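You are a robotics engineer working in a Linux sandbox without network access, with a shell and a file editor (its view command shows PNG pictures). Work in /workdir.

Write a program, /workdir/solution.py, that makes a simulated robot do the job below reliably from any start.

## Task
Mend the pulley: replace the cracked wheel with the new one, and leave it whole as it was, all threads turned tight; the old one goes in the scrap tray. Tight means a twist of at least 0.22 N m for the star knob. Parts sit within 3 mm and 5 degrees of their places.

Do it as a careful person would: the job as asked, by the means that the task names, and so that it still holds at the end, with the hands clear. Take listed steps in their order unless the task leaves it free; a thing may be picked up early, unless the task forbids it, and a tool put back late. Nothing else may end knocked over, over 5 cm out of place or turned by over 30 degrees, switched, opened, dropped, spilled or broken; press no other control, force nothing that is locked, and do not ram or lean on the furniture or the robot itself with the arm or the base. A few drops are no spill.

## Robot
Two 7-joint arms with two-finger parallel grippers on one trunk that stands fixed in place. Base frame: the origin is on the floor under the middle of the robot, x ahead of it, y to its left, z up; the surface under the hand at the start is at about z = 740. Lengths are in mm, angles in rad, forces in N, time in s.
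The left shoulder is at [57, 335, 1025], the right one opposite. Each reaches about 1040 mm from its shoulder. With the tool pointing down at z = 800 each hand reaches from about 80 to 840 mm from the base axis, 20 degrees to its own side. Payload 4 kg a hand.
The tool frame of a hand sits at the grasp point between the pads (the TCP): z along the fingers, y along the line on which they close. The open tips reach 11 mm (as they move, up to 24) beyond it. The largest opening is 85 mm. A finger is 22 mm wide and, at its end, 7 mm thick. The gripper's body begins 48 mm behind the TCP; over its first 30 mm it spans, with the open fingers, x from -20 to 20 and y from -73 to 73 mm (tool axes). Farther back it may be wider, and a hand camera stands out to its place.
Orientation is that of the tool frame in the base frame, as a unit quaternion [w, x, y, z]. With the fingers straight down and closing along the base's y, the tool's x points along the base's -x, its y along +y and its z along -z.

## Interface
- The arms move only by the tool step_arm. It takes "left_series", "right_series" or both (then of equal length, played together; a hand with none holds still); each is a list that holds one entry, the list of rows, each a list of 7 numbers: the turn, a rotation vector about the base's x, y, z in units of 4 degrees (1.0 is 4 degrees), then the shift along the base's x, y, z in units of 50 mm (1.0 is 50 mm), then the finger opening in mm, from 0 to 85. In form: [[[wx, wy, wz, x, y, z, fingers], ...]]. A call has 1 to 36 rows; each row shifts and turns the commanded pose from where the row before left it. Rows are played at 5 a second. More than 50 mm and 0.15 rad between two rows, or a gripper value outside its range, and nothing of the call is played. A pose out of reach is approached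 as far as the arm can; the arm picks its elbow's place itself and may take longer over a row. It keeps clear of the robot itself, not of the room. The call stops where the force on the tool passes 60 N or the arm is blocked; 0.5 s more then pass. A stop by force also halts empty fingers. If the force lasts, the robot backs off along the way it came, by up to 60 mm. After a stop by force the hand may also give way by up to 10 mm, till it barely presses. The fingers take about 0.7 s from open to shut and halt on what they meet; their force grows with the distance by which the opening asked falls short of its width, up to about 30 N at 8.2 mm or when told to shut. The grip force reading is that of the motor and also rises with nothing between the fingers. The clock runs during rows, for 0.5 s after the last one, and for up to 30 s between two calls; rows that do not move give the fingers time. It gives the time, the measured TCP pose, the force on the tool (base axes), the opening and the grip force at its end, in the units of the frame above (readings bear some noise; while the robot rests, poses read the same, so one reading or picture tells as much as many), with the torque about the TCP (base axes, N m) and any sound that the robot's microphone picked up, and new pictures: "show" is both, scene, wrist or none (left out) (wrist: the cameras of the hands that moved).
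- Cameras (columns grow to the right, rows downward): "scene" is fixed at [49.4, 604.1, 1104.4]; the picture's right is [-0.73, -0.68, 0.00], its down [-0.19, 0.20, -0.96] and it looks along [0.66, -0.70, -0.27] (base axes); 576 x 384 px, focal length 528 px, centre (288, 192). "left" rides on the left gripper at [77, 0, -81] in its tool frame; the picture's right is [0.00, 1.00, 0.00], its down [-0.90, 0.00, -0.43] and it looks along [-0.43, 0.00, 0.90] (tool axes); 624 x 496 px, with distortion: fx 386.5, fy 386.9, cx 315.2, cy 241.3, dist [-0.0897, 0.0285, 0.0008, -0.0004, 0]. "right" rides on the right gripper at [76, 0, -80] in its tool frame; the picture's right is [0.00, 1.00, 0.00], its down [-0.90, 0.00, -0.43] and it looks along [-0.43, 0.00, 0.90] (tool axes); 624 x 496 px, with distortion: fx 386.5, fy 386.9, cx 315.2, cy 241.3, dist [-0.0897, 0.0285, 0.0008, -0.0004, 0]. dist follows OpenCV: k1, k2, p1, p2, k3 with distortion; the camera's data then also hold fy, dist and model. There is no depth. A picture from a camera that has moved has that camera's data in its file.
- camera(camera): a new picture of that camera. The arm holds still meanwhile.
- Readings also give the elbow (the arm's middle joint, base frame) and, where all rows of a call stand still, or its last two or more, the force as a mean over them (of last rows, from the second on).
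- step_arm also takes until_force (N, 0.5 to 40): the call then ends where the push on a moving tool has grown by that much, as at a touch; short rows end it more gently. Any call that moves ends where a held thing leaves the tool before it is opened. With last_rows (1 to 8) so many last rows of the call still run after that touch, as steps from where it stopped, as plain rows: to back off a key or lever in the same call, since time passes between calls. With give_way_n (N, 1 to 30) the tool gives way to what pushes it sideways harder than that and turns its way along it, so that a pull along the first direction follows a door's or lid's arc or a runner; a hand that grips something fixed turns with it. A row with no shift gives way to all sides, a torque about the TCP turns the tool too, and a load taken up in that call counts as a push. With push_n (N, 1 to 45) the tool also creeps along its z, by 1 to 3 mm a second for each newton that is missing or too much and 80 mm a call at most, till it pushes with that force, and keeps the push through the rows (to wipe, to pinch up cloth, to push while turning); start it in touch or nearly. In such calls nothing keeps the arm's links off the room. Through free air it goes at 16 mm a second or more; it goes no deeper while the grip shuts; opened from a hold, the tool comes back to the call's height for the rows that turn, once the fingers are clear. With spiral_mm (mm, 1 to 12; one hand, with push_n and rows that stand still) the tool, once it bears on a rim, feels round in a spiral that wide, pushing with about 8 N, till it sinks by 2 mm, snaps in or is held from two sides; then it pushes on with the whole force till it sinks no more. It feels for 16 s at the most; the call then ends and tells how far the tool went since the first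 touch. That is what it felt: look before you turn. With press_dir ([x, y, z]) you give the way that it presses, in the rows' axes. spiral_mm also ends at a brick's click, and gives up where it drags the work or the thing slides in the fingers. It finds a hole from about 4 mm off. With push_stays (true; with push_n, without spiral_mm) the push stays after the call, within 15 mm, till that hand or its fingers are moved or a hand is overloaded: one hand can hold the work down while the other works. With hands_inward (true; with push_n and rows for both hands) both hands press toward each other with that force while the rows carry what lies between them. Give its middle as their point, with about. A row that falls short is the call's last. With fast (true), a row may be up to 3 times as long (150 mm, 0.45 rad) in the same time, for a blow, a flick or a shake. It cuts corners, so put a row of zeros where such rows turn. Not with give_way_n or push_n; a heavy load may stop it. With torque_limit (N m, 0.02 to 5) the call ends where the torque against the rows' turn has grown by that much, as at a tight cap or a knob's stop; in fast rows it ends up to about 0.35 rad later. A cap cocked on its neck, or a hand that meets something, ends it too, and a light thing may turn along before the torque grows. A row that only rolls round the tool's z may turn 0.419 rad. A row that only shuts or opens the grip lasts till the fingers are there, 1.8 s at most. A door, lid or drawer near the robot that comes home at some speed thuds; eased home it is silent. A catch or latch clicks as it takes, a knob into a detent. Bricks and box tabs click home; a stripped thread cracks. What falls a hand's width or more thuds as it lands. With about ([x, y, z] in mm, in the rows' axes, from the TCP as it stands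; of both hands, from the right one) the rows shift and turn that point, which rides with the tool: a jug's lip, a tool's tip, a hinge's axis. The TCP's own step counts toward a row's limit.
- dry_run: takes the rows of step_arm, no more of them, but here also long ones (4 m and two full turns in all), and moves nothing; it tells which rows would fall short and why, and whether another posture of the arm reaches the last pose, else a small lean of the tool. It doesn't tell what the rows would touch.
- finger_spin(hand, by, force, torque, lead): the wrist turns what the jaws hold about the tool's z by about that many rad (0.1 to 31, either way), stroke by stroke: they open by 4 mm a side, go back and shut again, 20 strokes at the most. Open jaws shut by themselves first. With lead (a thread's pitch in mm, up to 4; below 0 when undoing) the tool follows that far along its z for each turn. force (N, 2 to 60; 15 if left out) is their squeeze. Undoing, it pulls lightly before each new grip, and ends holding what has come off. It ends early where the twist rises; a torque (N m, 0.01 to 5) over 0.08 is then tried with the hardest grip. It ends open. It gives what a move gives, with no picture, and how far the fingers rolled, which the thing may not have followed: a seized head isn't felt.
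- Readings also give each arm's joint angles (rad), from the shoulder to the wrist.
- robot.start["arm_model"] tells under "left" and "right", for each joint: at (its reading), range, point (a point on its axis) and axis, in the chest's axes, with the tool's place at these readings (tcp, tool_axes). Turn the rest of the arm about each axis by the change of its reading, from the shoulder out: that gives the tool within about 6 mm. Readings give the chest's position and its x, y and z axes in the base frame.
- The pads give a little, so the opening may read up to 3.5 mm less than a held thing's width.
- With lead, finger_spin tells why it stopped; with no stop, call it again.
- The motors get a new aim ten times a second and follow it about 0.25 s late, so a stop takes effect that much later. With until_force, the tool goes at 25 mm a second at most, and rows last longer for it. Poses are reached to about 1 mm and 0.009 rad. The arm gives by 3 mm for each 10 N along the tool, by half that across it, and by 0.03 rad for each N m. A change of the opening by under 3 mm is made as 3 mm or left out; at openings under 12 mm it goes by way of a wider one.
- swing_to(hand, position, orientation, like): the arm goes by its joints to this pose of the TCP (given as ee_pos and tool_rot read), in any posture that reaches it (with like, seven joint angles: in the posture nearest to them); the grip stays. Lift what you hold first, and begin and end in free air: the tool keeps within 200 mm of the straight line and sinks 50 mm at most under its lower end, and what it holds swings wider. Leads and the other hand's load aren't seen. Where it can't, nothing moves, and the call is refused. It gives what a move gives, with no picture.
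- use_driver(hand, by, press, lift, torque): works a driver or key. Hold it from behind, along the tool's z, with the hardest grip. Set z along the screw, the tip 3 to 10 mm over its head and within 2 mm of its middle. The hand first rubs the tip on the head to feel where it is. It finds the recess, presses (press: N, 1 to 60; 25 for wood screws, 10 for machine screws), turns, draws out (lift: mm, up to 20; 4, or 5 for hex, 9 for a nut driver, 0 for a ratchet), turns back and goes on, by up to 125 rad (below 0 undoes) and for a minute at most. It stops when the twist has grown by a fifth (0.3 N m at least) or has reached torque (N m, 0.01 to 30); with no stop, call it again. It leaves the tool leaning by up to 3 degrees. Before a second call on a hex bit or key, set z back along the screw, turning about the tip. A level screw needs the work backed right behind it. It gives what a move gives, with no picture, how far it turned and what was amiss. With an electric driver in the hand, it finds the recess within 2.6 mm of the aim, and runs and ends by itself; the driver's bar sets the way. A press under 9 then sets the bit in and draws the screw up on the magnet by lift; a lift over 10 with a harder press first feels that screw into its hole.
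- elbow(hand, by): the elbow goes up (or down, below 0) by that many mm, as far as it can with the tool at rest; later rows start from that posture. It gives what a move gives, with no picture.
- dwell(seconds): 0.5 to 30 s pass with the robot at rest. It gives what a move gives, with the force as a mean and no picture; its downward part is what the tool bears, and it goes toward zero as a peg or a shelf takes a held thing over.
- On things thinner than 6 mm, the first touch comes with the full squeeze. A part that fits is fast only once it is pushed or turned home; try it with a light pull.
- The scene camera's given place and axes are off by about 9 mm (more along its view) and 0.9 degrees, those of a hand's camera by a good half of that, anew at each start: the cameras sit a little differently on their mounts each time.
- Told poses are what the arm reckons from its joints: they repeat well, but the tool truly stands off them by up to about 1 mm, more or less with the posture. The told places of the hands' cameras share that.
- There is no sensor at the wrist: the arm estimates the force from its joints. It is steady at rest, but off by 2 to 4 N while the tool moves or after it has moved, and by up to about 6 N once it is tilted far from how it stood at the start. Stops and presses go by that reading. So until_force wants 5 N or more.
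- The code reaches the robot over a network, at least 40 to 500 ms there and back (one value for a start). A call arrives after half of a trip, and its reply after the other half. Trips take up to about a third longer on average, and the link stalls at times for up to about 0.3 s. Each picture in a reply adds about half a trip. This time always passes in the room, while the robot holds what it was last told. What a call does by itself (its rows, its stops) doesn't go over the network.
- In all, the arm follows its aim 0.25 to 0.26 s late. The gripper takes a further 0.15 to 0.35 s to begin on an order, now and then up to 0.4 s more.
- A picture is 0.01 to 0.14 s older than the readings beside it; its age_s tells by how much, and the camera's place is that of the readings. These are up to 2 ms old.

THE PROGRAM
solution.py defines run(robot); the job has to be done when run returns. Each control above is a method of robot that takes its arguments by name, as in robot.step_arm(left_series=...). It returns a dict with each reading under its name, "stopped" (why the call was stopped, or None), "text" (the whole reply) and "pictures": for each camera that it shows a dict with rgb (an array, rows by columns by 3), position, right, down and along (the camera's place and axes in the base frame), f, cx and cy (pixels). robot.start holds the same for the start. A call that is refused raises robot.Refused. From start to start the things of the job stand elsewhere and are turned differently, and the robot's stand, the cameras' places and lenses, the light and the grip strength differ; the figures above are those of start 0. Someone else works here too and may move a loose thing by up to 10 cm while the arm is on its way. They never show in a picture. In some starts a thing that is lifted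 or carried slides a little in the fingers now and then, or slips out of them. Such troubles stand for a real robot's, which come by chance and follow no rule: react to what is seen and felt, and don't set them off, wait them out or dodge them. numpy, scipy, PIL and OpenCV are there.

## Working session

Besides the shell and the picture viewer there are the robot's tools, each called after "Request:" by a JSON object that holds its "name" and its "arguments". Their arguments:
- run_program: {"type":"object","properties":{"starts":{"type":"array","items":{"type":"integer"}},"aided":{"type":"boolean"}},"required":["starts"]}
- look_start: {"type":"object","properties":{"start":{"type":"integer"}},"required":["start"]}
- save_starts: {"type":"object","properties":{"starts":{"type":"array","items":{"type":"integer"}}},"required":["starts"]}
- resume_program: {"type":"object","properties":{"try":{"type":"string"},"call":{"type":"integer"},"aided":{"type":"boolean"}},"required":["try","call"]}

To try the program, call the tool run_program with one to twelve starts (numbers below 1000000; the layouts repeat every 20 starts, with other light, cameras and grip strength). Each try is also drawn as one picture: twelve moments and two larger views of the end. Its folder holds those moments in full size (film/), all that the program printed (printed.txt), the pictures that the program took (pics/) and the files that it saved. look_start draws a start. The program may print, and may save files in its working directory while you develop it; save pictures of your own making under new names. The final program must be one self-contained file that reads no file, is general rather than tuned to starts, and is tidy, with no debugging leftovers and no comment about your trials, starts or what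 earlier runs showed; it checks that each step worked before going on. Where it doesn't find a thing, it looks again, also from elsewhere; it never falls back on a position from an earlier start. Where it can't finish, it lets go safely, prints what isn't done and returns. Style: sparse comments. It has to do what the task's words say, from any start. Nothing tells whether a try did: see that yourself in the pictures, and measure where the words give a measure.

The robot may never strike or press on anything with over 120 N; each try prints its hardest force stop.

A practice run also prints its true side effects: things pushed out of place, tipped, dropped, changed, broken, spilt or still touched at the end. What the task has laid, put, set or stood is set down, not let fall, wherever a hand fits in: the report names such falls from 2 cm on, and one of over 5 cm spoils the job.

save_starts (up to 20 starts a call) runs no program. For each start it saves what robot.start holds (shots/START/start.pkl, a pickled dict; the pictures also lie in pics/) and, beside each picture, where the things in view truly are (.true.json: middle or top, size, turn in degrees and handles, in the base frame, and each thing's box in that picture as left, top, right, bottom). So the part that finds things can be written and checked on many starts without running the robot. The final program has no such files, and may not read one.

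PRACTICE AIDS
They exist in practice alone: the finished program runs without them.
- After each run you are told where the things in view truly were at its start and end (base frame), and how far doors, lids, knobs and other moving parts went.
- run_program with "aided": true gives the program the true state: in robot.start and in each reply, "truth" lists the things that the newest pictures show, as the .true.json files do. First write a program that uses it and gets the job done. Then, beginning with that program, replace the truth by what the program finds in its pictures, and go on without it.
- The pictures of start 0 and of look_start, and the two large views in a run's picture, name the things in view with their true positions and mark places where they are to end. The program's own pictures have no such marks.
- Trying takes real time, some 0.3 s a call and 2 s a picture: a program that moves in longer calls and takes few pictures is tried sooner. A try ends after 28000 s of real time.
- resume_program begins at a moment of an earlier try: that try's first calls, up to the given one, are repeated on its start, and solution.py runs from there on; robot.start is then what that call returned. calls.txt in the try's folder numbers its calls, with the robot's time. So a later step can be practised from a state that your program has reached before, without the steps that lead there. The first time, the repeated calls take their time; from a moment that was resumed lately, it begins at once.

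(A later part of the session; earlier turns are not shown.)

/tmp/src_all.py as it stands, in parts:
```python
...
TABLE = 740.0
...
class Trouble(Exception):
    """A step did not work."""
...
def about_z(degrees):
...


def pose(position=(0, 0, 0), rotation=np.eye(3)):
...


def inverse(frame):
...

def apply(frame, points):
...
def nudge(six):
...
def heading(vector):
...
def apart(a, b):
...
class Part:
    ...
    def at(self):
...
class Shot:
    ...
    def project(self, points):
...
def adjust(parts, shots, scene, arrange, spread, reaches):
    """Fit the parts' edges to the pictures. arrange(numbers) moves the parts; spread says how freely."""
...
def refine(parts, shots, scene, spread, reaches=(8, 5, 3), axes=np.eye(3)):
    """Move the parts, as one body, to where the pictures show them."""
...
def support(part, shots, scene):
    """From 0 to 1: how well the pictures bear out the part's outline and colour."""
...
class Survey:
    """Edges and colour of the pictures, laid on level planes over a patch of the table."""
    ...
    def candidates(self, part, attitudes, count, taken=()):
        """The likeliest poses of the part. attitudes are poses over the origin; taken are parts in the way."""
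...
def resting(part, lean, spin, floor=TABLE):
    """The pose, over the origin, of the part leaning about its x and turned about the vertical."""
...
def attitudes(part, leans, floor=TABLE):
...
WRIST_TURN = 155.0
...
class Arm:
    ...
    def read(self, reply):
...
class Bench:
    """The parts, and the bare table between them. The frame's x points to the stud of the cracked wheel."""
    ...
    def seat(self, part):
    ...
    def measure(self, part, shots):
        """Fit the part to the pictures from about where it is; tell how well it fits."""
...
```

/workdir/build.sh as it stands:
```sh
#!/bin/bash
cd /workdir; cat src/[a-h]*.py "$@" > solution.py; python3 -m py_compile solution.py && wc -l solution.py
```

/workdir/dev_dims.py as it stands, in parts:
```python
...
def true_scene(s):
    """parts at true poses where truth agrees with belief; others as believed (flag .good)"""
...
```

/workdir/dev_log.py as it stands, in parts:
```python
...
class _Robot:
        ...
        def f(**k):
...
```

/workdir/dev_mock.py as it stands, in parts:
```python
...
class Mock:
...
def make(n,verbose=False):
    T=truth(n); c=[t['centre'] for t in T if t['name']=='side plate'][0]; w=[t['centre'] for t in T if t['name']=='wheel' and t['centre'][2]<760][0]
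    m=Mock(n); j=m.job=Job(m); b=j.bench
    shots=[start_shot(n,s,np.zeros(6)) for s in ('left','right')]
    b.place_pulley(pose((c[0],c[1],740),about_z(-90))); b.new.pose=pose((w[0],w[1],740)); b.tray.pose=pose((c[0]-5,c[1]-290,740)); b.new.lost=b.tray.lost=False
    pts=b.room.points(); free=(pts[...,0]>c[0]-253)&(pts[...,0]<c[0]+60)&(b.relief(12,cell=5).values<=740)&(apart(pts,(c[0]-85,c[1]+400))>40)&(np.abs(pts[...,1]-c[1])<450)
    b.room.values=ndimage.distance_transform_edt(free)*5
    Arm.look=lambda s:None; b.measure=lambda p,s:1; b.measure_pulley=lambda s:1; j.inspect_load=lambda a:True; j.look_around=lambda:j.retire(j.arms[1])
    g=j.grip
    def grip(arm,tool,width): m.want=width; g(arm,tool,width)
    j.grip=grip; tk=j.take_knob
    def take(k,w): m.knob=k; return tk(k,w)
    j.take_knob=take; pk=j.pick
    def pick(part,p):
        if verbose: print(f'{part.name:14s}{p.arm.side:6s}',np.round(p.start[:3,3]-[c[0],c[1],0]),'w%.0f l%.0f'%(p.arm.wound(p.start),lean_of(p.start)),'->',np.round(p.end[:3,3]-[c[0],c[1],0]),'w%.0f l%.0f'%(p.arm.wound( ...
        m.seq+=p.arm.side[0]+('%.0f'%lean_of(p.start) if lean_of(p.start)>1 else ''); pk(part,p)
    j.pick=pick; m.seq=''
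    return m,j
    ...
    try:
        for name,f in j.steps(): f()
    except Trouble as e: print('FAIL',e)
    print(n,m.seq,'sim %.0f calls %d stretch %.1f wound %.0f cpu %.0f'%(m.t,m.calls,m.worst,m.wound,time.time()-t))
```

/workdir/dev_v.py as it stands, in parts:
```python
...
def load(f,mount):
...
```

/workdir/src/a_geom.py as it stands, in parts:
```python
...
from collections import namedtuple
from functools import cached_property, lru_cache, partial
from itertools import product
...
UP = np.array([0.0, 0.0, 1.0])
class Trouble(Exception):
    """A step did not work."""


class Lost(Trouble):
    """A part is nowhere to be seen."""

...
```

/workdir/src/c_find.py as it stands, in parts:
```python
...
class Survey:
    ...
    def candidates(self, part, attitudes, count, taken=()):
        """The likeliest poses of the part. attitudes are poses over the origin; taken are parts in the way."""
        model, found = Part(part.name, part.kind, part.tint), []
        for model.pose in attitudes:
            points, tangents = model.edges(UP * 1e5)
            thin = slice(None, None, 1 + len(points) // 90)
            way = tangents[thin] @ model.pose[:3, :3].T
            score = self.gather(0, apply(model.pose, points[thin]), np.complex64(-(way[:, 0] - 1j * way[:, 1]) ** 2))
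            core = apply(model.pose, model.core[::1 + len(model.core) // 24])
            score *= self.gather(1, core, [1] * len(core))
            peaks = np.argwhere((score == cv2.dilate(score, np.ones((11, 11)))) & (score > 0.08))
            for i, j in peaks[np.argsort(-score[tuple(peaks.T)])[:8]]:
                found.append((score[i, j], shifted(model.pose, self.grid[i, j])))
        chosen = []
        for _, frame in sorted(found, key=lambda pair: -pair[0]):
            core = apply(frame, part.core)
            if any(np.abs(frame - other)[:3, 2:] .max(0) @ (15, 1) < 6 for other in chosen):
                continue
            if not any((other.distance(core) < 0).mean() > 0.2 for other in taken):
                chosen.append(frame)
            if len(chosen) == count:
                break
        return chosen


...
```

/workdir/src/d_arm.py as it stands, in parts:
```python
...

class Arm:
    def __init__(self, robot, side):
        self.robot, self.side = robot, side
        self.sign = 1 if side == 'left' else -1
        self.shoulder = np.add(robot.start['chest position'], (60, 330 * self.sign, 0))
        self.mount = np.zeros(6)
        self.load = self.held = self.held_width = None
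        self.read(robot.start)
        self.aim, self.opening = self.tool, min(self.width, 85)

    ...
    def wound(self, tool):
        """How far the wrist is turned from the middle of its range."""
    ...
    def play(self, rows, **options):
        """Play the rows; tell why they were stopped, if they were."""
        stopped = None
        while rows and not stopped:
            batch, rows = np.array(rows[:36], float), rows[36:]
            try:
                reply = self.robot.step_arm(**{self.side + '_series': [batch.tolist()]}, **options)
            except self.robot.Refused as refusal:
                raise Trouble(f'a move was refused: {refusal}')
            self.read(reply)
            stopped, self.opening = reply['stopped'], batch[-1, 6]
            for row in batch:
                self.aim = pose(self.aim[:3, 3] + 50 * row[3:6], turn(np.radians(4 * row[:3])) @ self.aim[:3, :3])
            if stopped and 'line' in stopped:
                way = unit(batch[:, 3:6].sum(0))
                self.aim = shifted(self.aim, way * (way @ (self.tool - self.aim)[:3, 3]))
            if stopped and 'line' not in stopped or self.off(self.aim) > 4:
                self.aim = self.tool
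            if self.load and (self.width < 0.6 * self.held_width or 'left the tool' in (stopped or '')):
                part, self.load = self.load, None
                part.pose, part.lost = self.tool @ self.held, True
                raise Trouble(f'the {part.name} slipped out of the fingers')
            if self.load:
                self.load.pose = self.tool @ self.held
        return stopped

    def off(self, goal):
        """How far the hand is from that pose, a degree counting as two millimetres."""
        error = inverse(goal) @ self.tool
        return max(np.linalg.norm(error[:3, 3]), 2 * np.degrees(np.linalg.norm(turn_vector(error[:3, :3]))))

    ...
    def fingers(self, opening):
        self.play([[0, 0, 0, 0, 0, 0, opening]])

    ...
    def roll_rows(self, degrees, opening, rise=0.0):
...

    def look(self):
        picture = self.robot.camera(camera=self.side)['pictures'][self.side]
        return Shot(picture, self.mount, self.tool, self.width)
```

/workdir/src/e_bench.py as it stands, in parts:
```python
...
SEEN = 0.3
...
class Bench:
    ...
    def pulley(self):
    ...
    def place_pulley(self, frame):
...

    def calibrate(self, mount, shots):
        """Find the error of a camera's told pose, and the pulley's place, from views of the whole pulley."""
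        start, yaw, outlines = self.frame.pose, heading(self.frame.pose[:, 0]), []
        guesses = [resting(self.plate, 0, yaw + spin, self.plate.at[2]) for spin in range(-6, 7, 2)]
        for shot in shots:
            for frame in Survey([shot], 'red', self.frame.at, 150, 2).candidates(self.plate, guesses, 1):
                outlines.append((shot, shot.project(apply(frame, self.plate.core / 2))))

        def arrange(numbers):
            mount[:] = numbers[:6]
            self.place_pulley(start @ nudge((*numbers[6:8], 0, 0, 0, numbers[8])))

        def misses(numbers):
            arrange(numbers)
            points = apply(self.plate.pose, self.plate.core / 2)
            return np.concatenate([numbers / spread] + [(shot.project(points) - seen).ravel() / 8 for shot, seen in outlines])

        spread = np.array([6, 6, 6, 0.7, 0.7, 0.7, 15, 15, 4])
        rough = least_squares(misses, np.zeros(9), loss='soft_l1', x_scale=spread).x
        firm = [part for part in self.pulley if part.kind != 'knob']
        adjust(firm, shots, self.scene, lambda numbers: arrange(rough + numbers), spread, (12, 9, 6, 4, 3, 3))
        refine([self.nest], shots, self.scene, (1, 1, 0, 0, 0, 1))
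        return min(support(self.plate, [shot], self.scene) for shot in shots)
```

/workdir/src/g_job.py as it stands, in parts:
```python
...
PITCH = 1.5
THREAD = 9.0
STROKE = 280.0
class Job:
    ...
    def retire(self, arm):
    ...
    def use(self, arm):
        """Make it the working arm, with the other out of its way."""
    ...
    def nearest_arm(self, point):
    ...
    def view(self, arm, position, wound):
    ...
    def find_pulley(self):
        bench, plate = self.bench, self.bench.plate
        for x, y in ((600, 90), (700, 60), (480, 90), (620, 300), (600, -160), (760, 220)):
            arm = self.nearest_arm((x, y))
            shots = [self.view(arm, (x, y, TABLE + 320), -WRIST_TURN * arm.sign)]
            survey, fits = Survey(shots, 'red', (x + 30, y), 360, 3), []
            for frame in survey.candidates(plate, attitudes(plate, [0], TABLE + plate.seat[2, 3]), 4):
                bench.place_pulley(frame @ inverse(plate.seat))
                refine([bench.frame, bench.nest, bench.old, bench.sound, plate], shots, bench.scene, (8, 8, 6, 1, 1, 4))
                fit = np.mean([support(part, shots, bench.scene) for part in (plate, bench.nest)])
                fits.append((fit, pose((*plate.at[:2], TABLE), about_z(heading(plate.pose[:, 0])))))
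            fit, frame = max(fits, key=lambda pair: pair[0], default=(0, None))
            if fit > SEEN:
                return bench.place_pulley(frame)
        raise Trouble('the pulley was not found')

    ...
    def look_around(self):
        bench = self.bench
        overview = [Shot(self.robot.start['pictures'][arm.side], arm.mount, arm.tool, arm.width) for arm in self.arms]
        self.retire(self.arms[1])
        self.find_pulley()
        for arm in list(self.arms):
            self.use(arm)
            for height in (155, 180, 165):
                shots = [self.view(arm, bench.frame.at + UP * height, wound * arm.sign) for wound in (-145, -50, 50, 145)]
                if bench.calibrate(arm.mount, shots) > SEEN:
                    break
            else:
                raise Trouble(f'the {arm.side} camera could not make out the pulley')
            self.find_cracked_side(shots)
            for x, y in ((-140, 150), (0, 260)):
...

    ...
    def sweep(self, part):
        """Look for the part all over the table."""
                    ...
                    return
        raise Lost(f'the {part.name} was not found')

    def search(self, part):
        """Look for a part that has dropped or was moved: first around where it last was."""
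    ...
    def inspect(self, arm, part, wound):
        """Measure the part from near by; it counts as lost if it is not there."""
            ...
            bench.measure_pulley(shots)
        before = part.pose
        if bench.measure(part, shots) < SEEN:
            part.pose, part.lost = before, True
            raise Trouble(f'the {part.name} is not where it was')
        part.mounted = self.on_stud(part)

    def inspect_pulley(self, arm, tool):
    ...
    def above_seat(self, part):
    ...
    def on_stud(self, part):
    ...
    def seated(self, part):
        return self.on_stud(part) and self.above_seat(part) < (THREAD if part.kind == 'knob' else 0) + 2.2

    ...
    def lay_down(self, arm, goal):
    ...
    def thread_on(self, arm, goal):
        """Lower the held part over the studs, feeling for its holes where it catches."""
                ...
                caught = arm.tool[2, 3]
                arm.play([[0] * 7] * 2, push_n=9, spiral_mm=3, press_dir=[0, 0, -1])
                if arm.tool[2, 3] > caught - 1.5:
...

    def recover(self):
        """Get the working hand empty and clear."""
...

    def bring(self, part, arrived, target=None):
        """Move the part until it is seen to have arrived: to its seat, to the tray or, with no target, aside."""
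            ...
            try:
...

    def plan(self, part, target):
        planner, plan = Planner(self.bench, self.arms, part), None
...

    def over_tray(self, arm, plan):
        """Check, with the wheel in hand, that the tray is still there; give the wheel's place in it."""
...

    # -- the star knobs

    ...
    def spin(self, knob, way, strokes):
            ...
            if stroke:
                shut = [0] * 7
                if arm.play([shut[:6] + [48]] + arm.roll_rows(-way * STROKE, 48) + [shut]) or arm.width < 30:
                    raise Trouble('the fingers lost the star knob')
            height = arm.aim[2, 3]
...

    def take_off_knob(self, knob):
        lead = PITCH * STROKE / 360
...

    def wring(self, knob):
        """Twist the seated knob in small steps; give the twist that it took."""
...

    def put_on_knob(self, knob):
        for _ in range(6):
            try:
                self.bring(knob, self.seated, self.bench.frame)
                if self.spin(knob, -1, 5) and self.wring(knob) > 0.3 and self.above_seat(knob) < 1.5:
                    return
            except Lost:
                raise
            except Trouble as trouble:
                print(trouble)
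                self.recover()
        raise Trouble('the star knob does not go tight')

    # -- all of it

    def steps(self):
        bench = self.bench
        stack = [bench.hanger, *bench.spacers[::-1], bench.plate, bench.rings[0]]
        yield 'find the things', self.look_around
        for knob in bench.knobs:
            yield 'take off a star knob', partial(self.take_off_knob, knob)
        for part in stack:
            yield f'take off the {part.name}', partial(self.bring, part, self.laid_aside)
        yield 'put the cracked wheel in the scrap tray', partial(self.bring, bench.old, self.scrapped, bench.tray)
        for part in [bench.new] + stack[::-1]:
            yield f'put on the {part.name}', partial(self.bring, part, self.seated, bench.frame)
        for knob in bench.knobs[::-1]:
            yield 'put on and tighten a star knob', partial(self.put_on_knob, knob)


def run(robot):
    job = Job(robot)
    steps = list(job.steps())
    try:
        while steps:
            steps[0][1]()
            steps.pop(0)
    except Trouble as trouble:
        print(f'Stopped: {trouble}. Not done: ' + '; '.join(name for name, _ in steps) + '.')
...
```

View /workdir/view/a.png

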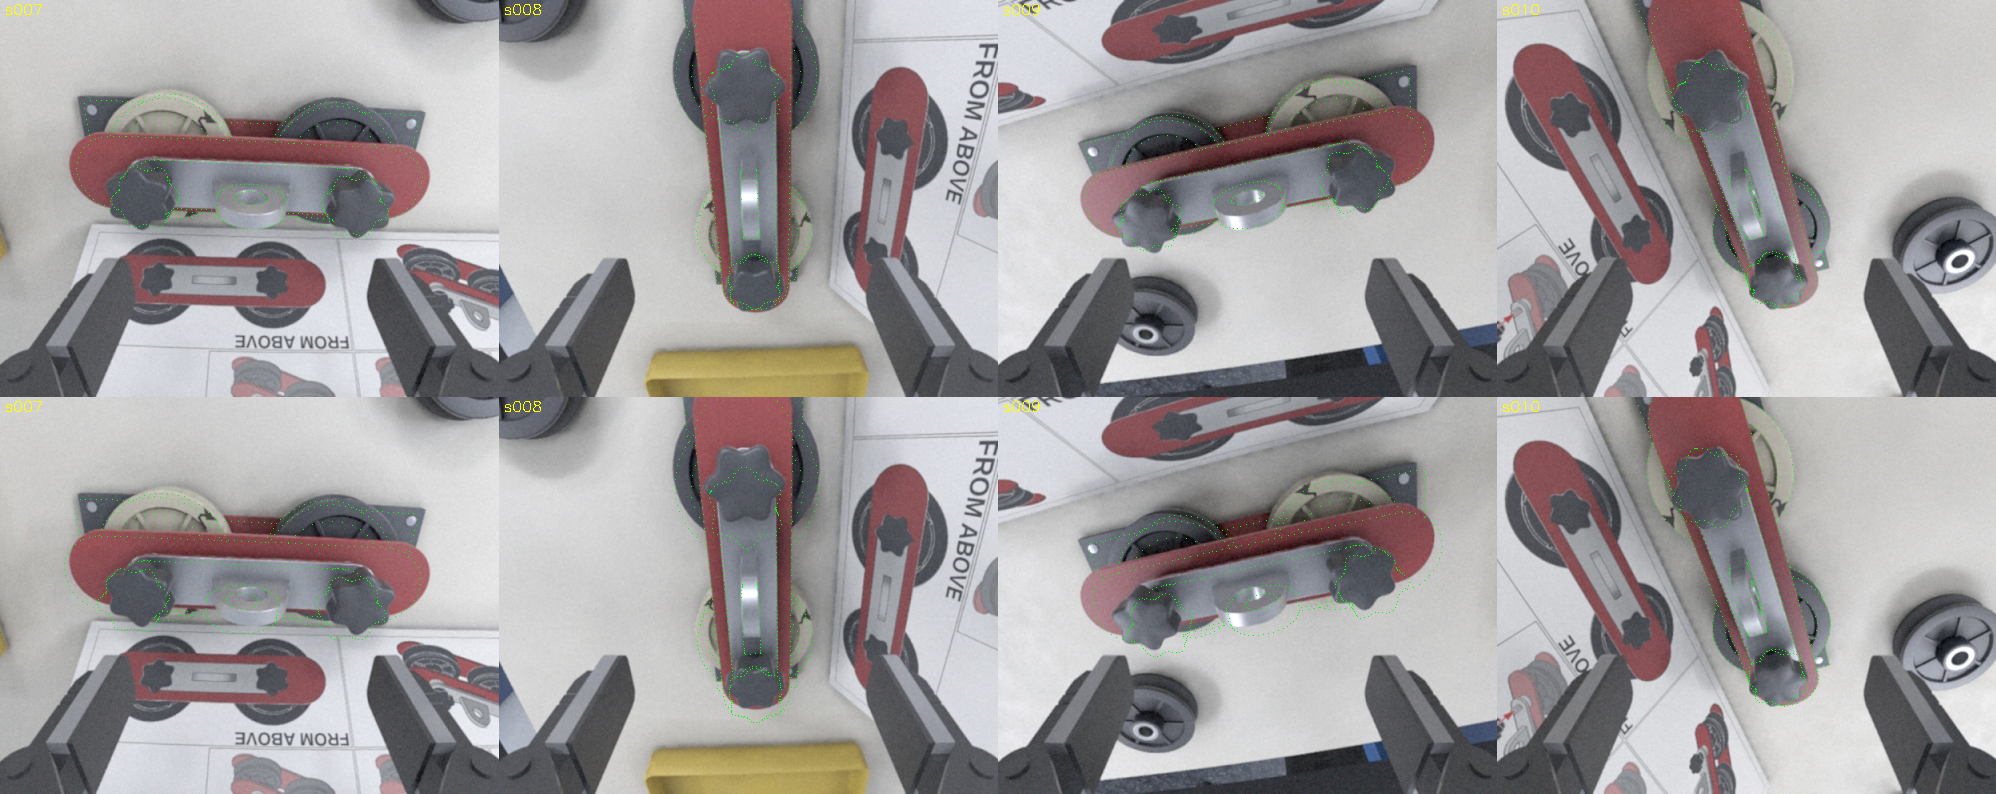

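```bash
cd /workdir && python3 - <<'EOF'
s=open('src/e_bench.py').read()
a=s.index("    def calibrate(self")
s=s[:a]+'''    def calibrate(self, mount, shots):
        """Find the error of a camera's told pose, and the pulley's place, from views of the whole pulley."""
        plate, start, sightings, tries = self.plate, self.frame.pose, [], []
        guesses = [resting(plate, 0, heading(start[:, 0]) + spin, plate.at[2]) for spin in range(-6, 7, 2)]
        for shot in shots:
            found = Survey([shot], 'red', plate.at, 150, 2).candidates(plate, guesses, 4)
            sightings += [(shot, shot.project(apply(frame, plate.core / 2)))
                          for frame in found if apart(frame[:, 3], plate.at) < 40][:1]
        spread = np.array([6, 6, 6, 0.7, 0.7, 0.7, 15, 15, 4])

        def arrange(numbers):
            mount[:] = numbers[:6]
            self.place_pulley(start @ nudge((*numbers[6:8], 0, 0, 0, numbers[8])))

        def misses(numbers):
            arrange(numbers)
            points = apply(plate.pose, plate.core / 2)
            errors = [(shot.project(points) - seen).ravel() / 8 for shot, seen in sightings]
            return np.concatenate([numbers / spread] + errors)

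        firm = [part for part in self.pulley if part.kind != 'knob']
        for rough in (least_squares(misses, np.zeros(9), loss='soft_l1', x_scale=spread).x, np.zeros(9)):
            adjust(firm, shots, self.scene, lambda numbers: arrange(rough + numbers), spread, (12, 9, 6, 4, 3, 3))
            tries.append((min(support(plate, [shot], self.scene) for shot in shots), mount.copy(), self.frame.pose))
        fit, mount[:], frame = max(tries + [(SEEN, np.zeros(6), start)], key=lambda option: option[0])
        self.place_pulley(frame)
        refine([self.nest], shots, self.scene, (1, 1, 0, 0, 0, 1))
        return fit


'''
open('src/e_bench.py','w').write(s)
EOF
cat > t2.py <<'EOF'
exec(open('dev_replay.py').read().split("if __name__")[0])
for run in ('010_start0','010_start1','010_start15','010_start16'):
  for l in open(f'runs/{run}/log.txt'):
    if ' calibrate(' in l:
        ns=[int(x) for x in re.findall(r'#(\d+)',l)]
        m=np.zeros(6)
        shots=[load(f'runs/{run}/s{n:03d}.pkl',m) for n in ns]
        true_scene(shots[-1]); b=shots[-1].bench; t=b.frame.at.copy()
        for q in b.parts: q.pose=q.belief
        g=[resting(b.plate, 0, heading(b.frame.pose[:, 0]) + spin, 790) for spin in range(-6, 7, 2)]
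        if ns[0]==7 and run[-2:]=='16':
            for s in shots: print([f[:2,3].round() for f in Survey([s],'red',b.plate.at,150,2).candidates(b.plate,g,4)])
        print(run,ns,round(b.calibrate(m,shots),2),m,b.frame.at)
EOF
python3 t2.py
```

```text
010_start0 [1, 2, 3, 4] 0.67 [-0.89  6.39 -2.43  0.14 -0.28 -0.16] [645.2   89.69 740.  ]
010_start0 [7, 8, 9, 10] 0.73 [  2.99   2.61 -14.64   0.08   0.13   0.05] [644.18  89.48 740.  ]
010_start1 [1, 2, 3, 4] 0.69 [-1.94 -4.9   7.78 -0.01 -0.13  0.17] [695.67 140.33 740.  ]
010_start1 [5, 6, 7, 8] 0.76 [-2.18 -4.36  7.89  0.1  -0.07  0.01] [695.72 140.34 740.  ]
010_start1 [11, 12, 13, 14] 0.62 [-4.07 -2.57  2.94  0.43 -0.27  0.15] [695.59 140.52 740.  ]
010_start15 [1, 2, 3, 4] 0.7 [ 1.31  2.61 -0.36  0.81 -0.59 -0.76] [695.48  -9.68 740.  ]
010_start15 [7, 8, 9, 10] 0.73 [ 1.49 -0.2  -0.34 -0.24 -0.17 -0.17] [695.26  -9.72 740.  ]
010_start16 [1, 2, 3, 4] 0.73 [ 2.89  2.78  8.24 -0.45  0.44  0.16] [545.66  40.4  740.  ]
[array([550.,  34.]), array([542.,  34.]), array([550.,  46.]), array([510.,  44.])]
[array([546.,  26.]), array([546.,  50.]), array([546.,  32.]), array([546.,  86.])]
[array([548.,  34.]), array([580.,  42.]), array([542.,  36.]), array([586.,  40.])]
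[array([546.,  44.]), array([546.,  24.]), array([546.,  50.]), array([546.,  38.])]
010_start16 [7, 8, 9, 10] 0.73 [-0.98  0.25  8.03 -0.15  0.1   0.08] [545.27  39.87 740.  ]
010_start16 [11, 12, 13, 14] 0.71 [-0.73  0.65  8.12 -0.11  0.07  0.09] [545.26  39.91 740.  ]
```

```bash
cd /workdir && cat > dev_cal.py <<'EOF'
exec(open('dev_replay.py').read().split("if __name__")[0])
rng=np.random.default_rng(int(sys.argv[1]))
for run in sys.argv[2:]:
  for l in open(f'runs/{run}/log.txt'):
    if ' calibrate(' in l:
        ns=[int(x) for x in re.findall(r'#(\d+)',l)]
        m=np.zeros(6)
        shots=[load(f'runs/{run}/s{n:03d}.pkl',m) for n in ns]
        true_scene(shots[-1]); b=shots[-1].bench
        for q in b.parts: q.pose=q.belief
        b.calibrate(m,shots); F=b.frame.pose; cams=[s.camera for s in shots]; out=[]; t=time.time()
        for k in range(6):
            e=rng.normal(size=6)*[4.5,4.5,10,.6,.6,.6]; m[:]=0
            for s,c in zip(shots,cams): s.told=c@inverse(nudge(e))
            b.place_pulley(F@nudge(rng.normal(size=6)*[7,7,0,0,0,1]))
            f=b.calibrate(m,shots); out.append('%.2f/%.1f'%(f,np.abs(m-e)[:3].max()))
        print(run,ns[0],*out,'%.1fs'%((time.time()-t)/6),flush=True)
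EOF
(python3 dev_cal.py 0 010_start0 010_start1 & python3 dev_cal.py 1 010_start15 010_start16; wait)
```

```text
010_start15 1 0.70/0.4 0.70/0.2 0.70/0.3 0.70/0.3 0.70/0.0 0.70/0.1 1.8s
010_start0 1 0.67/0.5 0.67/0.7 0.67/0.3 0.68/1.5 0.68/0.6 0.30/17.4 1.8s
010_start0 7 0.38/2.9 0.72/1.1 0.73/0.4 0.73/0.0 0.72/0.3 0.73/0.3 1.6s
010_start15 7 0.73/0.9 0.73/0.2 0.73/0.7 0.73/0.8 0.73/0.2 0.73/0.6 1.7s
010_start1 1 0.69/0.8 0.69/0.8 0.69/0.2 0.69/0.2 0.69/0.1 0.69/1.0 1.7s
010_start16 1 0.72/0.7 0.30/21.4 0.73/0.1 0.73/0.9 0.73/0.2 0.73/0.3 1.9s
010_start1 5 0.76/1.3 0.76/0.6 0.76/0.4 0.76/0.4 0.76/0.0 0.76/0.4 2.3s
010_start16 7 0.73/0.6 0.73/1.4 0.73/1.0 0.73/0.3 0.73/0.9 0.44/12.1 1.8s
010_start1 11 0.61/0.0 0.61/0.1 0.30/10.3 0.61/0.1 0.62/0.1 0.61/0.1 1.6s
010_start16 11 0.71/0.2 0.71/0.2 0.71/0.4 0.71/0.8 0.30/22.8 0.71/0.1 2.1s
```

```bash
cd /workdir && python3 - <<'EOF'
s=open('src/e_bench.py').read()
a=s.index("    def calibrate(self")
s=s[:a]+'''    def sight_pulley(self, shot, guesses):
        """How well the whole pulley fits one picture, and its pose there, from guesses at the side plate's pose."""
        tries = [(0, None)]
        for guess in guesses:
            self.place_pulley(guess @ inverse(self.plate.seat))
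            bulk = [self.plate, self.nest, self.old, self.sound, self.hanger]
            refine(bulk, [shot], self.scene, (8, 8, 10, 0.5, 0.5, 3), (16, 11, 7, 4))
            tries.append((np.mean([support(part, [shot], self.scene) for part in bulk[:2]]), self.frame.pose))
        return max(tries, key=lambda pair: pair[0])

    def calibrate(self, mount, shots):
        """Find the error of a camera's told pose, and the pulley's place, from views of the whole pulley."""
        plate, start, sightings = self.plate, self.frame.pose, []
        turns = [resting(plate, 0, heading(start[:, 0]) + spin, plate.at[2]) for spin in range(-6, 7, 2)]
        spread, mount[:] = np.array([6, 6, 12, 0.7, 0.7, 0.7, 15, 15, 4]), 0
        marks = apply(plate.seat, plate.core / 2)
        for shot in shots:
            fit, frame = self.sight_pulley(shot, Survey([shot], 'red', start[:, 3], 150, 2).candidates(plate, turns, 4))
            if fit > 0:
                sightings.append((shot, fit, shot.project(apply(frame, marks))))

        def arrange(numbers):
            mount[:] = numbers[:6]
            self.place_pulley(start @ nudge((*numbers[6:8], 0, 0, 0, numbers[8])))

        def misses(numbers):
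            arrange(numbers)
            errors = [(shot.project(apply(self.frame.pose, marks)) - seen) * fit ** 3 for shot, fit, seen in sightings]
            return np.r_[numbers / spread, np.ravel(errors)]

        rough = least_squares(misses, np.zeros(9), loss='soft_l1', x_scale=spread).x
        firm = [part for part in self.pulley if part.kind != 'knob']
        adjust(firm, shots, self.scene, lambda numbers: arrange(rough + numbers), spread, (12, 9, 6, 4, 3, 3))
        if min(support(plate, [shot], self.scene) for shot in shots) < 1.4 * SEEN:
            arrange(np.zeros(9))
            return False
        refine([self.nest], shots, self.scene, (1, 1, 0, 0, 0, 1))
        return True


'''
open('src/e_bench.py','w').write(s)
s=open('dev_cal.py').read()
s=s.replace("f=b.calibrate(m,shots);","f=b.calibrate(m,shots)*min(support(b.plate,[s],b.scene) for s in shots);")
open('dev_cal.py','w').write(s)
EOF
(python3 dev_cal.py 0 010_start0 010_start1 & python3 dev_cal.py 1 010_start15 010_start16; wait)
```

```text
010_start15 1 0.69/0.3 0.69/0.1 0.69/0.7 0.69/0.6 0.69/0.3 0.70/0.3 2.9s
010_start0 1 0.67/2.2 0.68/2.6 0.67/0.2 0.67/1.4 0.67/0.6 0.67/0.4 2.9s
010_start0 7 0.73/1.2 0.72/2.0 0.72/0.6 0.73/0.3 0.73/0.5 0.72/0.3 2.6s
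010_start15 7 0.70/3.4 0.72/0.2 0.71/2.8 0.71/1.1 0.72/2.3 0.72/1.1 2.9s
010_start16 1 0.73/0.5 0.73/1.1 0.72/0.7 0.73/0.8 0.72/0.1 0.73/1.0 2.4s
010_start1 1 0.70/0.6 0.69/1.2 0.69/0.3 0.69/1.0 0.69/0.9 0.69/0.5 3.0s
010_start1 5 0.76/1.0 0.76/2.1 0.76/2.2 0.76/0.5 0.76/0.2 0.76/0.2 2.5s
010_start16 7 0.72/0.6 0.72/2.1 0.73/0.4 0.73/0.2 0.72/1.7 0.00/17.8 2.9s
010_start16 11 0.71/1.6 0.71/2.0 0.71/1.4 0.71/0.3 0.00/22.8 0.71/0.6 2.7s
010_start1 11 0.62/0.4 0.60/0.6 0.61/0.3 0.61/0.2 0.61/0.1 0.00/15.3 2.8s
```

```bash
cd /workdir && python3 - <<'EOF'
s=open('src/e_bench.py').read()
s=s.replace("""turns = [resting(plate, 0, heading(start[:, 0]) + spin, plate.at[2]) for spin in range(-6, 7, 2)]""","""turns = [resting(plate, 0, heading(start[:, 0]) + spin, plate.at[2] + rise)
                 for spin, rise in product((-3, 0, 3), (-15, 0, 15))]""")
s=s.replace("return np.r_[numbers / spread, np.ravel(errors)]","return np.r_[numbers / spread, 30 * numbers[3:6], np.ravel(errors)]")
s=s.replace("spread, (12, 9, 6, 4, 3, 3))","spread, (12, 9, 6, 6, 4, 4, 3, 3))")
open('src/e_bench.py','w').write(s)
EOF
(python3 dev_cal.py 0 010_start0 010_start1 & python3 dev_cal.py 1 010_start15 010_start16; wait)
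```

```text
010_start15 1 0.70/0.3 0.70/0.2 0.70/0.4 0.70/0.4 0.70/0.1 0.70/0.1 3.8s
010_start0 1 0.68/0.5 0.67/0.1 0.67/0.4 0.68/1.5 0.68/0.5 0.68/0.2 3.8s
010_start15 7 0.73/0.8 0.73/0.2 0.73/0.9 0.73/0.7 0.73/1.6 0.73/0.4 2.7s
010_start0 7 0.72/0.7 0.72/1.2 0.73/0.4 0.73/0.2 0.72/0.3 0.73/0.2 3.3s
010_start16 1 0.72/0.9 0.73/0.5 0.72/0.1 0.73/1.1 0.73/0.3 0.72/0.2 3.2s
010_start1 1 0.69/0.8 0.69/0.7 0.69/0.4 0.69/0.3 0.69/0.1 0.69/0.9 3.0s
010_start16 7 0.73/0.6 0.73/1.2 0.73/1.1 0.73/0.4 0.73/1.0 0.73/0.5 2.8s
010_start1 5 0.76/1.4 0.76/0.7 0.76/0.6 0.76/0.4 0.76/0.0 0.76/0.5 2.8s
010_start16 11 0.71/0.5 0.71/0.2 0.71/0.5 0.71/0.8 0.71/0.8 0.71/0.0 2.8s
010_start1 11 0.61/0.1 0.61/0.1 0.61/0.0 0.61/0.1 0.61/0.1 0.61/0.1 2.7s
```

```bash
cd /workdir && python3 - <<'EOF'
s=open('src/g_job.py').read()
a=s.index("            shots = [self.view(arm, (x, y, TABLE + 320)"); b=s.index("        raise Trouble('the pulley was not found')")
s=s[:a]+'''            shot = self.view(arm, (x, y, TABLE + 320), -WRIST_TURN * arm.sign)
            turns = attitudes(plate, [0], TABLE + plate.seat[2, 3])
            fit, frame = bench.sight_pulley(shot, Survey([shot], 'red', (x, y), 380, 3).candidates(plate, turns, 8))
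            if fit > 1.4 * SEEN and abs(frame[2, 3] - TABLE) < 35:
                return bench.place_pulley(pose((*frame[:2, 3], TABLE), about_z(heading(frame[:, 0]))))
'''+s[b:]
s=s.replace("if bench.calibrate(arm.mount, shots) > SEEN:","if bench.calibrate(arm.mount, shots):")
open('src/g_job.py','w').write(s)
EOF
cat > t2.py <<'EOF'
exec(open('dev_v.py').read())
rng=np.random.default_rng(0)
for f in sorted(glob.glob('runs/0*/s000.pkl')):
    s=load(f,np.zeros(6)); told=s.told; out=[]
    t=[t['centre'] for t in s.truth if t['name']=='side plate'][0]
    for k in range(5):
        s.told=told@nudge(rng.normal(size=6)*[3,3,9,.4,.4,.4]*(k>0))
        b=Bench(); plate=b.plate
        g=Survey([s],'red',(600,90),380,3).candidates(plate,attitudes(plate,[0],790),8)
        fit,fr=b.sight_pulley(s,g)
        wrong=[x for x in g if apart(x[:,3],t)>60]
        out.append('%.2f d%.0f z%.0f (%d wrong %.2f)'%(fit,apart(fr[:,3],t),fr[2,3]-740,len(wrong),b.sight_pulley(s,wrong)[0]))
    print(f[5:-9],*out)
EOF
python3 t2.py
```

```text
010_start0 0.84 d5 z0 (1 wrong 0.17) 0.84 d4 z0 (1 wrong 0.21) 0.84 d12 z0 (1 wrong 0.12) 0.84 d5 z0 (0 wrong 0.00) 0.84 d4 z0 (1 wrong 0.18)
010_start1 0.90 d14 z0 (0 wrong 0.00) 0.90 d9 z0 (1 wrong 0.13) 0.90 d18 z0 (0 wrong 0.00) 0.90 d18 z0 (1 wrong 0.25) 0.90 d5 z0 (2 wrong 0.26)
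010_start15 0.84 d11 z0 (0 wrong 0.00) 0.83 d14 z0 (0 wrong 0.00) 0.83 d16 z0 (0 wrong 0.00) 0.83 d18 z0 (0 wrong 0.00) 0.84 d5 z0 (0 wrong 0.00)
010_start16 0.85 d8 z0 (1 wrong 0.16) 0.85 d16 z0 (1 wrong 0.16) 0.85 d5 z0 (1 wrong 0.16) 0.85 d16 z0 (1 wrong 0.17) 0.85 d8 z0 (3 wrong 0.24)
```

```bash
cd /workdir && sed -i 's/for part in bulk\[:2\]\]), self.frame.pose))/for part in bulk[:2]]), self.nest.pose))/' src/e_bench.py && python3 t2.py; (python3 dev_cal.py 2 010_start0 010_start1 & python3 dev_cal.py 3 010_start15 010_start16; wait)
```

```text
010_start0 0.84 d5 z-5 (1 wrong 0.17) 0.84 d4 z3 (1 wrong 0.21) 0.84 d10 z5 (1 wrong 0.12) 0.84 d6 z-4 (0 wrong 0.00) 0.84 d5 z2 (1 wrong 0.18)
010_start1 0.90 d3 z9 (0 wrong 0.00) 0.90 d3 z1 (1 wrong 0.13) 0.90 d13 z9 (0 wrong 0.00) 0.90 d13 z9 (1 wrong 0.25) 0.90 d6 z5 (2 wrong 0.26)
010_start15 0.84 d6 z-2 (0 wrong 0.00) 0.83 d19 z-3 (0 wrong 0.00) 0.83 d14 z-16 (0 wrong 0.00) 0.83 d13 z1 (0 wrong 0.00) 0.84 d4 z-7 (0 wrong 0.00)
010_start16 0.85 d11 z6 (1 wrong 0.16) 0.85 d13 z16 (1 wrong 0.16) 0.85 d9 z-2 (1 wrong 0.16) 0.85 d16 z11 (1 wrong 0.17) 0.85 d8 z-7 (3 wrong 0.24)
010_start15 1 0.70/0.4 0.69/0.1 0.70/0.9 0.70/0.6 0.70/0.5 0.70/0.5 2.6s
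010_start0 1 0.68/0.1 0.67/0.6 0.67/0.3 0.68/1.2 0.68/0.8 0.67/0.9 2.7s
010_start15 7 0.73/0.5 0.73/1.4 0.73/0.4 0.73/0.7 0.73/0.9 0.73/0.1 2.4s
010_start0 7 0.72/1.2 0.72/0.8 0.73/0.4 0.72/1.2 0.72/0.6 0.72/0.7 2.5s
010_start16 1 0.72/0.3 0.73/0.5 0.73/0.3 0.73/0.5 0.73/0.7 0.73/0.8 2.4s
010_start1 1 0.69/0.6 0.69/0.2 0.69/1.0 0.69/0.9 0.69/1.1 0.69/0.8 2.4s
010_start16 7 0.73/0.7 0.73/0.0 0.73/0.1 0.73/1.0 0.73/0.6 0.73/0.9 2.5s
010_start1 5 0.76/0.4 0.76/0.2 0.76/0.9 0.76/0.2 0.76/0.1 0.76/1.1 2.4s
010_start16 11 0.71/1.2 0.71/0.8 0.71/0.3 0.71/2.0 0.71/0.9 0.71/0.2 2.5s
010_start1 11 0.62/0.1 0.61/0.0 0.61/0.1 0.62/0.0 0.61/0.2 0.61/0.2 2.4s
```

```bash
cd /workdir && python3 - <<'EOF'
s=open('src/a_geom.py').read()
s=s.replace('''    """A step did not work."""


class Lost(Trouble):
    """A part is nowhere to be seen."""''','''    """An attempt failed; another may work."""


class Defeat(Exception):
    """The job cannot go on."""''')
open('src/a_geom.py','w').write(s)

s=open('src/c_find.py').read()
s=s.replace("[:3, 2:] .max(0)","[:3, 2:].max(0)")
open('src/c_find.py','w').write(s)

s=open('src/d_arm.py').read()
a=s.index("            if self.load and (self.width"); b=s.index("    def off(self")
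s=s[:a]+'''            self.check_load(stopped or '')
        return stopped

    def check_load(self, stopped=''):
        part = self.load
        if part:
            part.pose = self.tool @ self.held
            if self.width < 0.6 * self.held_width or 'left the tool' in stopped:
                self.load, part.lost = None, True
                raise Trouble(f'the {part.name} slipped out of the fingers')

'''+s[b:]
s=s.replace('''    def look(self):
''','''    def rest(self):
        self.read(self.robot.dwell(seconds=0.5))
        self.check_load()

    def look(self):
        self.rest()
''')
open('src/d_arm.py','w').write(s)

s=open('src/g_job.py').read()
s=s.replace("raise Lost(","raise Defeat(")
s=s.replace("(THREAD if part.kind == 'knob' else 0) + 2.2","(THREAD if part.kind == 'knob' else 0) + 2.6")
a=s.index("    def bring(self"); b=s.index("    def plan(self")
s=s[:a]+'''    def persist(self, attempt, *arguments):
        """Repeat the attempt until it reports that it is done."""
        for _ in range(14):
            try:
                if attempt(*arguments):
                    return
            except Trouble as trouble:
                print(f'Trying again: {trouble}.')
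                self.recover()
        raise Defeat('too many attempts failed')

    def locate(self, part):
        if part.lost:
            self.search(part)
            part.mounted = part is not self.bench.tray and self.on_stud(part)

    def bring(self, part, arrived, target=None):
        """Move the part to its seat, to the tray or, with no target, aside; tell whether it is seen to be there."""
        bench = self.bench
        self.locate(target or part)
        self.locate(part)
        if arrived(part):
            return True
        plan = self.plan(part, target)
        arm = self.use(plan.arm)
        if plan.final and target is bench.frame:
            self.inspect_pulley(arm, plan.end)
        self.inspect(arm, part, arm.wound(plan.start))
        plan = self.plan(part, target)
        if plan.arm is arm and not arrived(part):
            self.pick(part, plan)
            if not plan.final:
                self.lay_down(arm, plan.goal)
            elif target is bench.frame:
                self.thread_on(arm, plan.goal)
            else:
                self.inspect_from_above(arm, [target], arm.wound(plan.end))
                self.lay_down(arm, pose(target.at + UP * 4, plan.goal[:3, :3]))
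            self.inspect(arm, part, arm.wound(arm.tool))
        return arrived(part)

'''+s[b:]
a=s.index("    def over_tray("); b=s.index("    # -- the star knobs")
s=s[:a]+'''    def check_scrap(self):
        bench = self.bench
        if not bench.tray.lost and not bench.old.lost:
            arm = self.nearest_arm(bench.tray.at)
            self.inspect_from_above(arm, [bench.tray, bench.old], arm.wound(arm.tool))
        return self.bring(bench.old, self.scrapped, bench.tray)

'''+s[b:]
s=s.replace('''        before = part.pose
        if bench.measure(part, shots) < SEEN:
            part.pose, part.lost = before, True
            raise Trouble(f'the {part.name} is not where it was')
        part.mounted = self.on_stud(part)
''','''        self.confirm(part, shots)
        part.mounted = self.on_stud(part)

    def inspect_from_above(self, arm, parts, wound):
        shots = [self.view(arm, parts[0].at + (x, 0, 190), wound) for x in (-60, 0)]
        for part in parts:
            self.confirm(part, shots)

    def confirm(self, part, shots):
        before = part.pose
        if self.bench.measure(part, shots) < SEEN:
            part.pose, part.lost = before, True
            raise Trouble(f'the {part.name} is not where it was')
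''')
s=s.replace('''                shut = [0] * 7
                if arm.play([shut[:6] + [48]] + arm.roll_rows(-way * STROKE, 48) + [shut]) or arm.width < 30:
''','''                if arm.play([still(48)] + arm.roll_rows(-way * STROKE, 48) + [still(0)]) or arm.width < 30:
''')
s=s.replace("arm.play([[0] * 7] * 2,","arm.play([still(0)] * 2,")
a=s.index("    def take_off_knob("); b=s.index("    def wring(")
s=s[:a]+'''    def undo_knob(self, knob):
        """Unscrew the knob; the last strokes are counted from the height that it is seen at."""
        self.locate(knob)
        for goal in (THREAD - 3, THREAD + 1.2):
            if not knob.mounted:
                break
            self.spin(knob, 1, max(1, int(np.ceil((goal - self.above_seat(knob)) / (PITCH * STROKE / 360)))))
            self.inspect(self.arms[0], knob, STROKE / 2)
            if knob.mounted and self.above_seat(knob) < min(goal, THREAD) - 2.2:
                return False
        return True

'''+s[b:]
a=s.index("    def put_on_knob(")
s=s[:a]+'''    def put_on_knob(self, knob):
        return (self.bring(knob, self.seated, self.bench.frame) and self.spin(knob, -1, 5)
                and self.wring(knob) > 0.3 and self.above_seat(knob) < 2)

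    # -- all of it

    def steps(self):
        bench = self.bench
        stack = [bench.hanger, *bench.spacers[::-1], bench.plate, bench.rings[0]]
        yield 'find the things', self.look_around
        for knob in bench.knobs:
            yield 'undo a star knob', self.undo_knob, knob
            yield 'take off that knob', self.bring, knob, self.laid_aside
        for part in stack:
            yield f'take off the {part.name}', self.bring, part, self.laid_aside
        yield 'put the cracked wheel in the scrap tray', self.bring, bench.old, self.scrapped, bench.tray
        for part in [bench.new] + stack[::-1]:
            yield f'put on the {part.name}', self.bring, part, self.seated, bench.frame
        for knob in bench.knobs[::-1]:
            yield 'put on and tighten a star knob', self.put_on_knob, knob
        yield 'check the scrap tray', self.check_scrap


def run(robot):
    job = Job(robot)
    steps = list(job.steps())
    try:
        while steps:
            job.persist(*steps[0][1:])
            steps.pop(0)
    except Defeat as defeat:
        print(f'Stopped: {defeat}. Not done: ' + '; '.join(step[0] for step in steps) + '.')
    job.recover()
    try:
        job.retire(job.arms[0])
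    except Trouble as trouble:
        print(f'The hand could not be drawn back: {trouble}.')
'''
open('src/g_job.py','w').write(s)
s=open('src/d_arm.py').read()
s=s.replace('''class Arm:
''','''def still(opening):
    return [0, 0, 0, 0, 0, 0, opening]


class Arm:
''').replace("self.play([[0, 0, 0, 0, 0, 0, opening]])","self.play([still(opening)])")
open('src/d_arm.py','w').write(s)
s=open('src/a_geom.py').read()
s=s.replace("cached_property, lru_cache, partial","cached_property, lru_cache")
open('src/a_geom.py','w').write(s)
s=open('dev_log.py').read()
s=s.replace("take_off_knob","undo_knob check_scrap")
open('dev_log.py','w').write(s)
s=open('dev_mock.py').read()
s=s.replace("for name,f in j.steps(): f()","for name,*f in j.steps(): j.persist(*f)").replace("except Trouble as e","except Defeat as e").replace("j.look_around=lambda:j.retire(j.arms[1])","j.look_around=lambda:j.retire(j.arms[1]) or True")
open('dev_mock.py','w').write(s)
EOF
grep -n "def look_around" -A24 src/g_job.py
```

```text
87:    def look_around(self):
88-        bench = self.bench
89-        overview = [Shot(self.robot.start['pictures'][arm.side], arm.mount, arm.tool, arm.width) for arm in self.arms]
90-        self.retire(self.arms[1])
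91-        self.find_pulley()
92-        for arm in list(self.arms):
93-            self.use(arm)
94-            for height in (155, 180, 165):
95-                shots = [self.view(arm, bench.frame.at + UP * height, wound * arm.sign) for wound in (-145, -50, 50, 145)]
96-                if bench.calibrate(arm.mount, shots):
97-                    break
98-            else:
99-                raise Trouble(f'the {arm.side} camera could not make out the pulley')
100-            self.find_cracked_side(shots)
101-            for x, y in ((-140, 150), (0, 260)):
102-                overview.append(self.view(arm, bench.frame.at + (x, y * arm.sign, 310), WRIST_TURN * arm.sign))
103-        bench.chart_room(overview)
104-        for part in (bench.tray, bench.new):
105-            if not self.spot(part, overview, bench.frame.at, 520):
106-                self.sweep(part)
107-
108-    def spot(self, part, shots, centre, radius):
109-        """Search the pictures for the part."""
110-        bench, before = self.bench, part.pose
111-        survey = Survey(shots, part.tint, centre, radius, max(1.5, radius / 170))
```

```bash
cd /workdir && python3 - <<'EOF'
s=open('src/g_job.py').read()
s=s.replace('''                self.sweep(part)

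    def spot(self, part, shots, centre, radius):
        """Search the pictures for the part."""
        bench, before = self.bench, part.pose
''','''                self.sweep(part)
        return True

    def spot(self, part, shots, centre, radius):
        """Search the pictures for the part."""
        bench, before, part.lost = self.bench, part.pose, True
''')
s=s.replace('''                shots = [self.view(arm, bench.frame.at + UP * height, wound * arm.sign) for wound in (-145, -50, 50, 145)]
''','''                over = bench.frame.at + UP * height
                shots = [self.view(arm, over, wound * arm.sign) for wound in (-145, -50, 50, 145)]
''')
open('src/g_job.py','w').write(s)
EOF
python3 dev_mock.py q 0 11 15 16 && ./build.sh dev_log.py
```

```text
0 lllllllrllllllll sim 820 calls 389 stretch 718.9 wound 156 cpu 6
11 lllllllr9l18llllllll sim 852 calls 403 stretch 733.0 wound 144 cpu 6
15 rlrlrrrrl9rrrlrlr sim 869 calls 399 stretch 729.3 wound 152 cpu 6
16 lllllllrrrrrrlll sim 802 calls 388 stretch 707.7 wound 154 cpu 6
1468 solution.py
```

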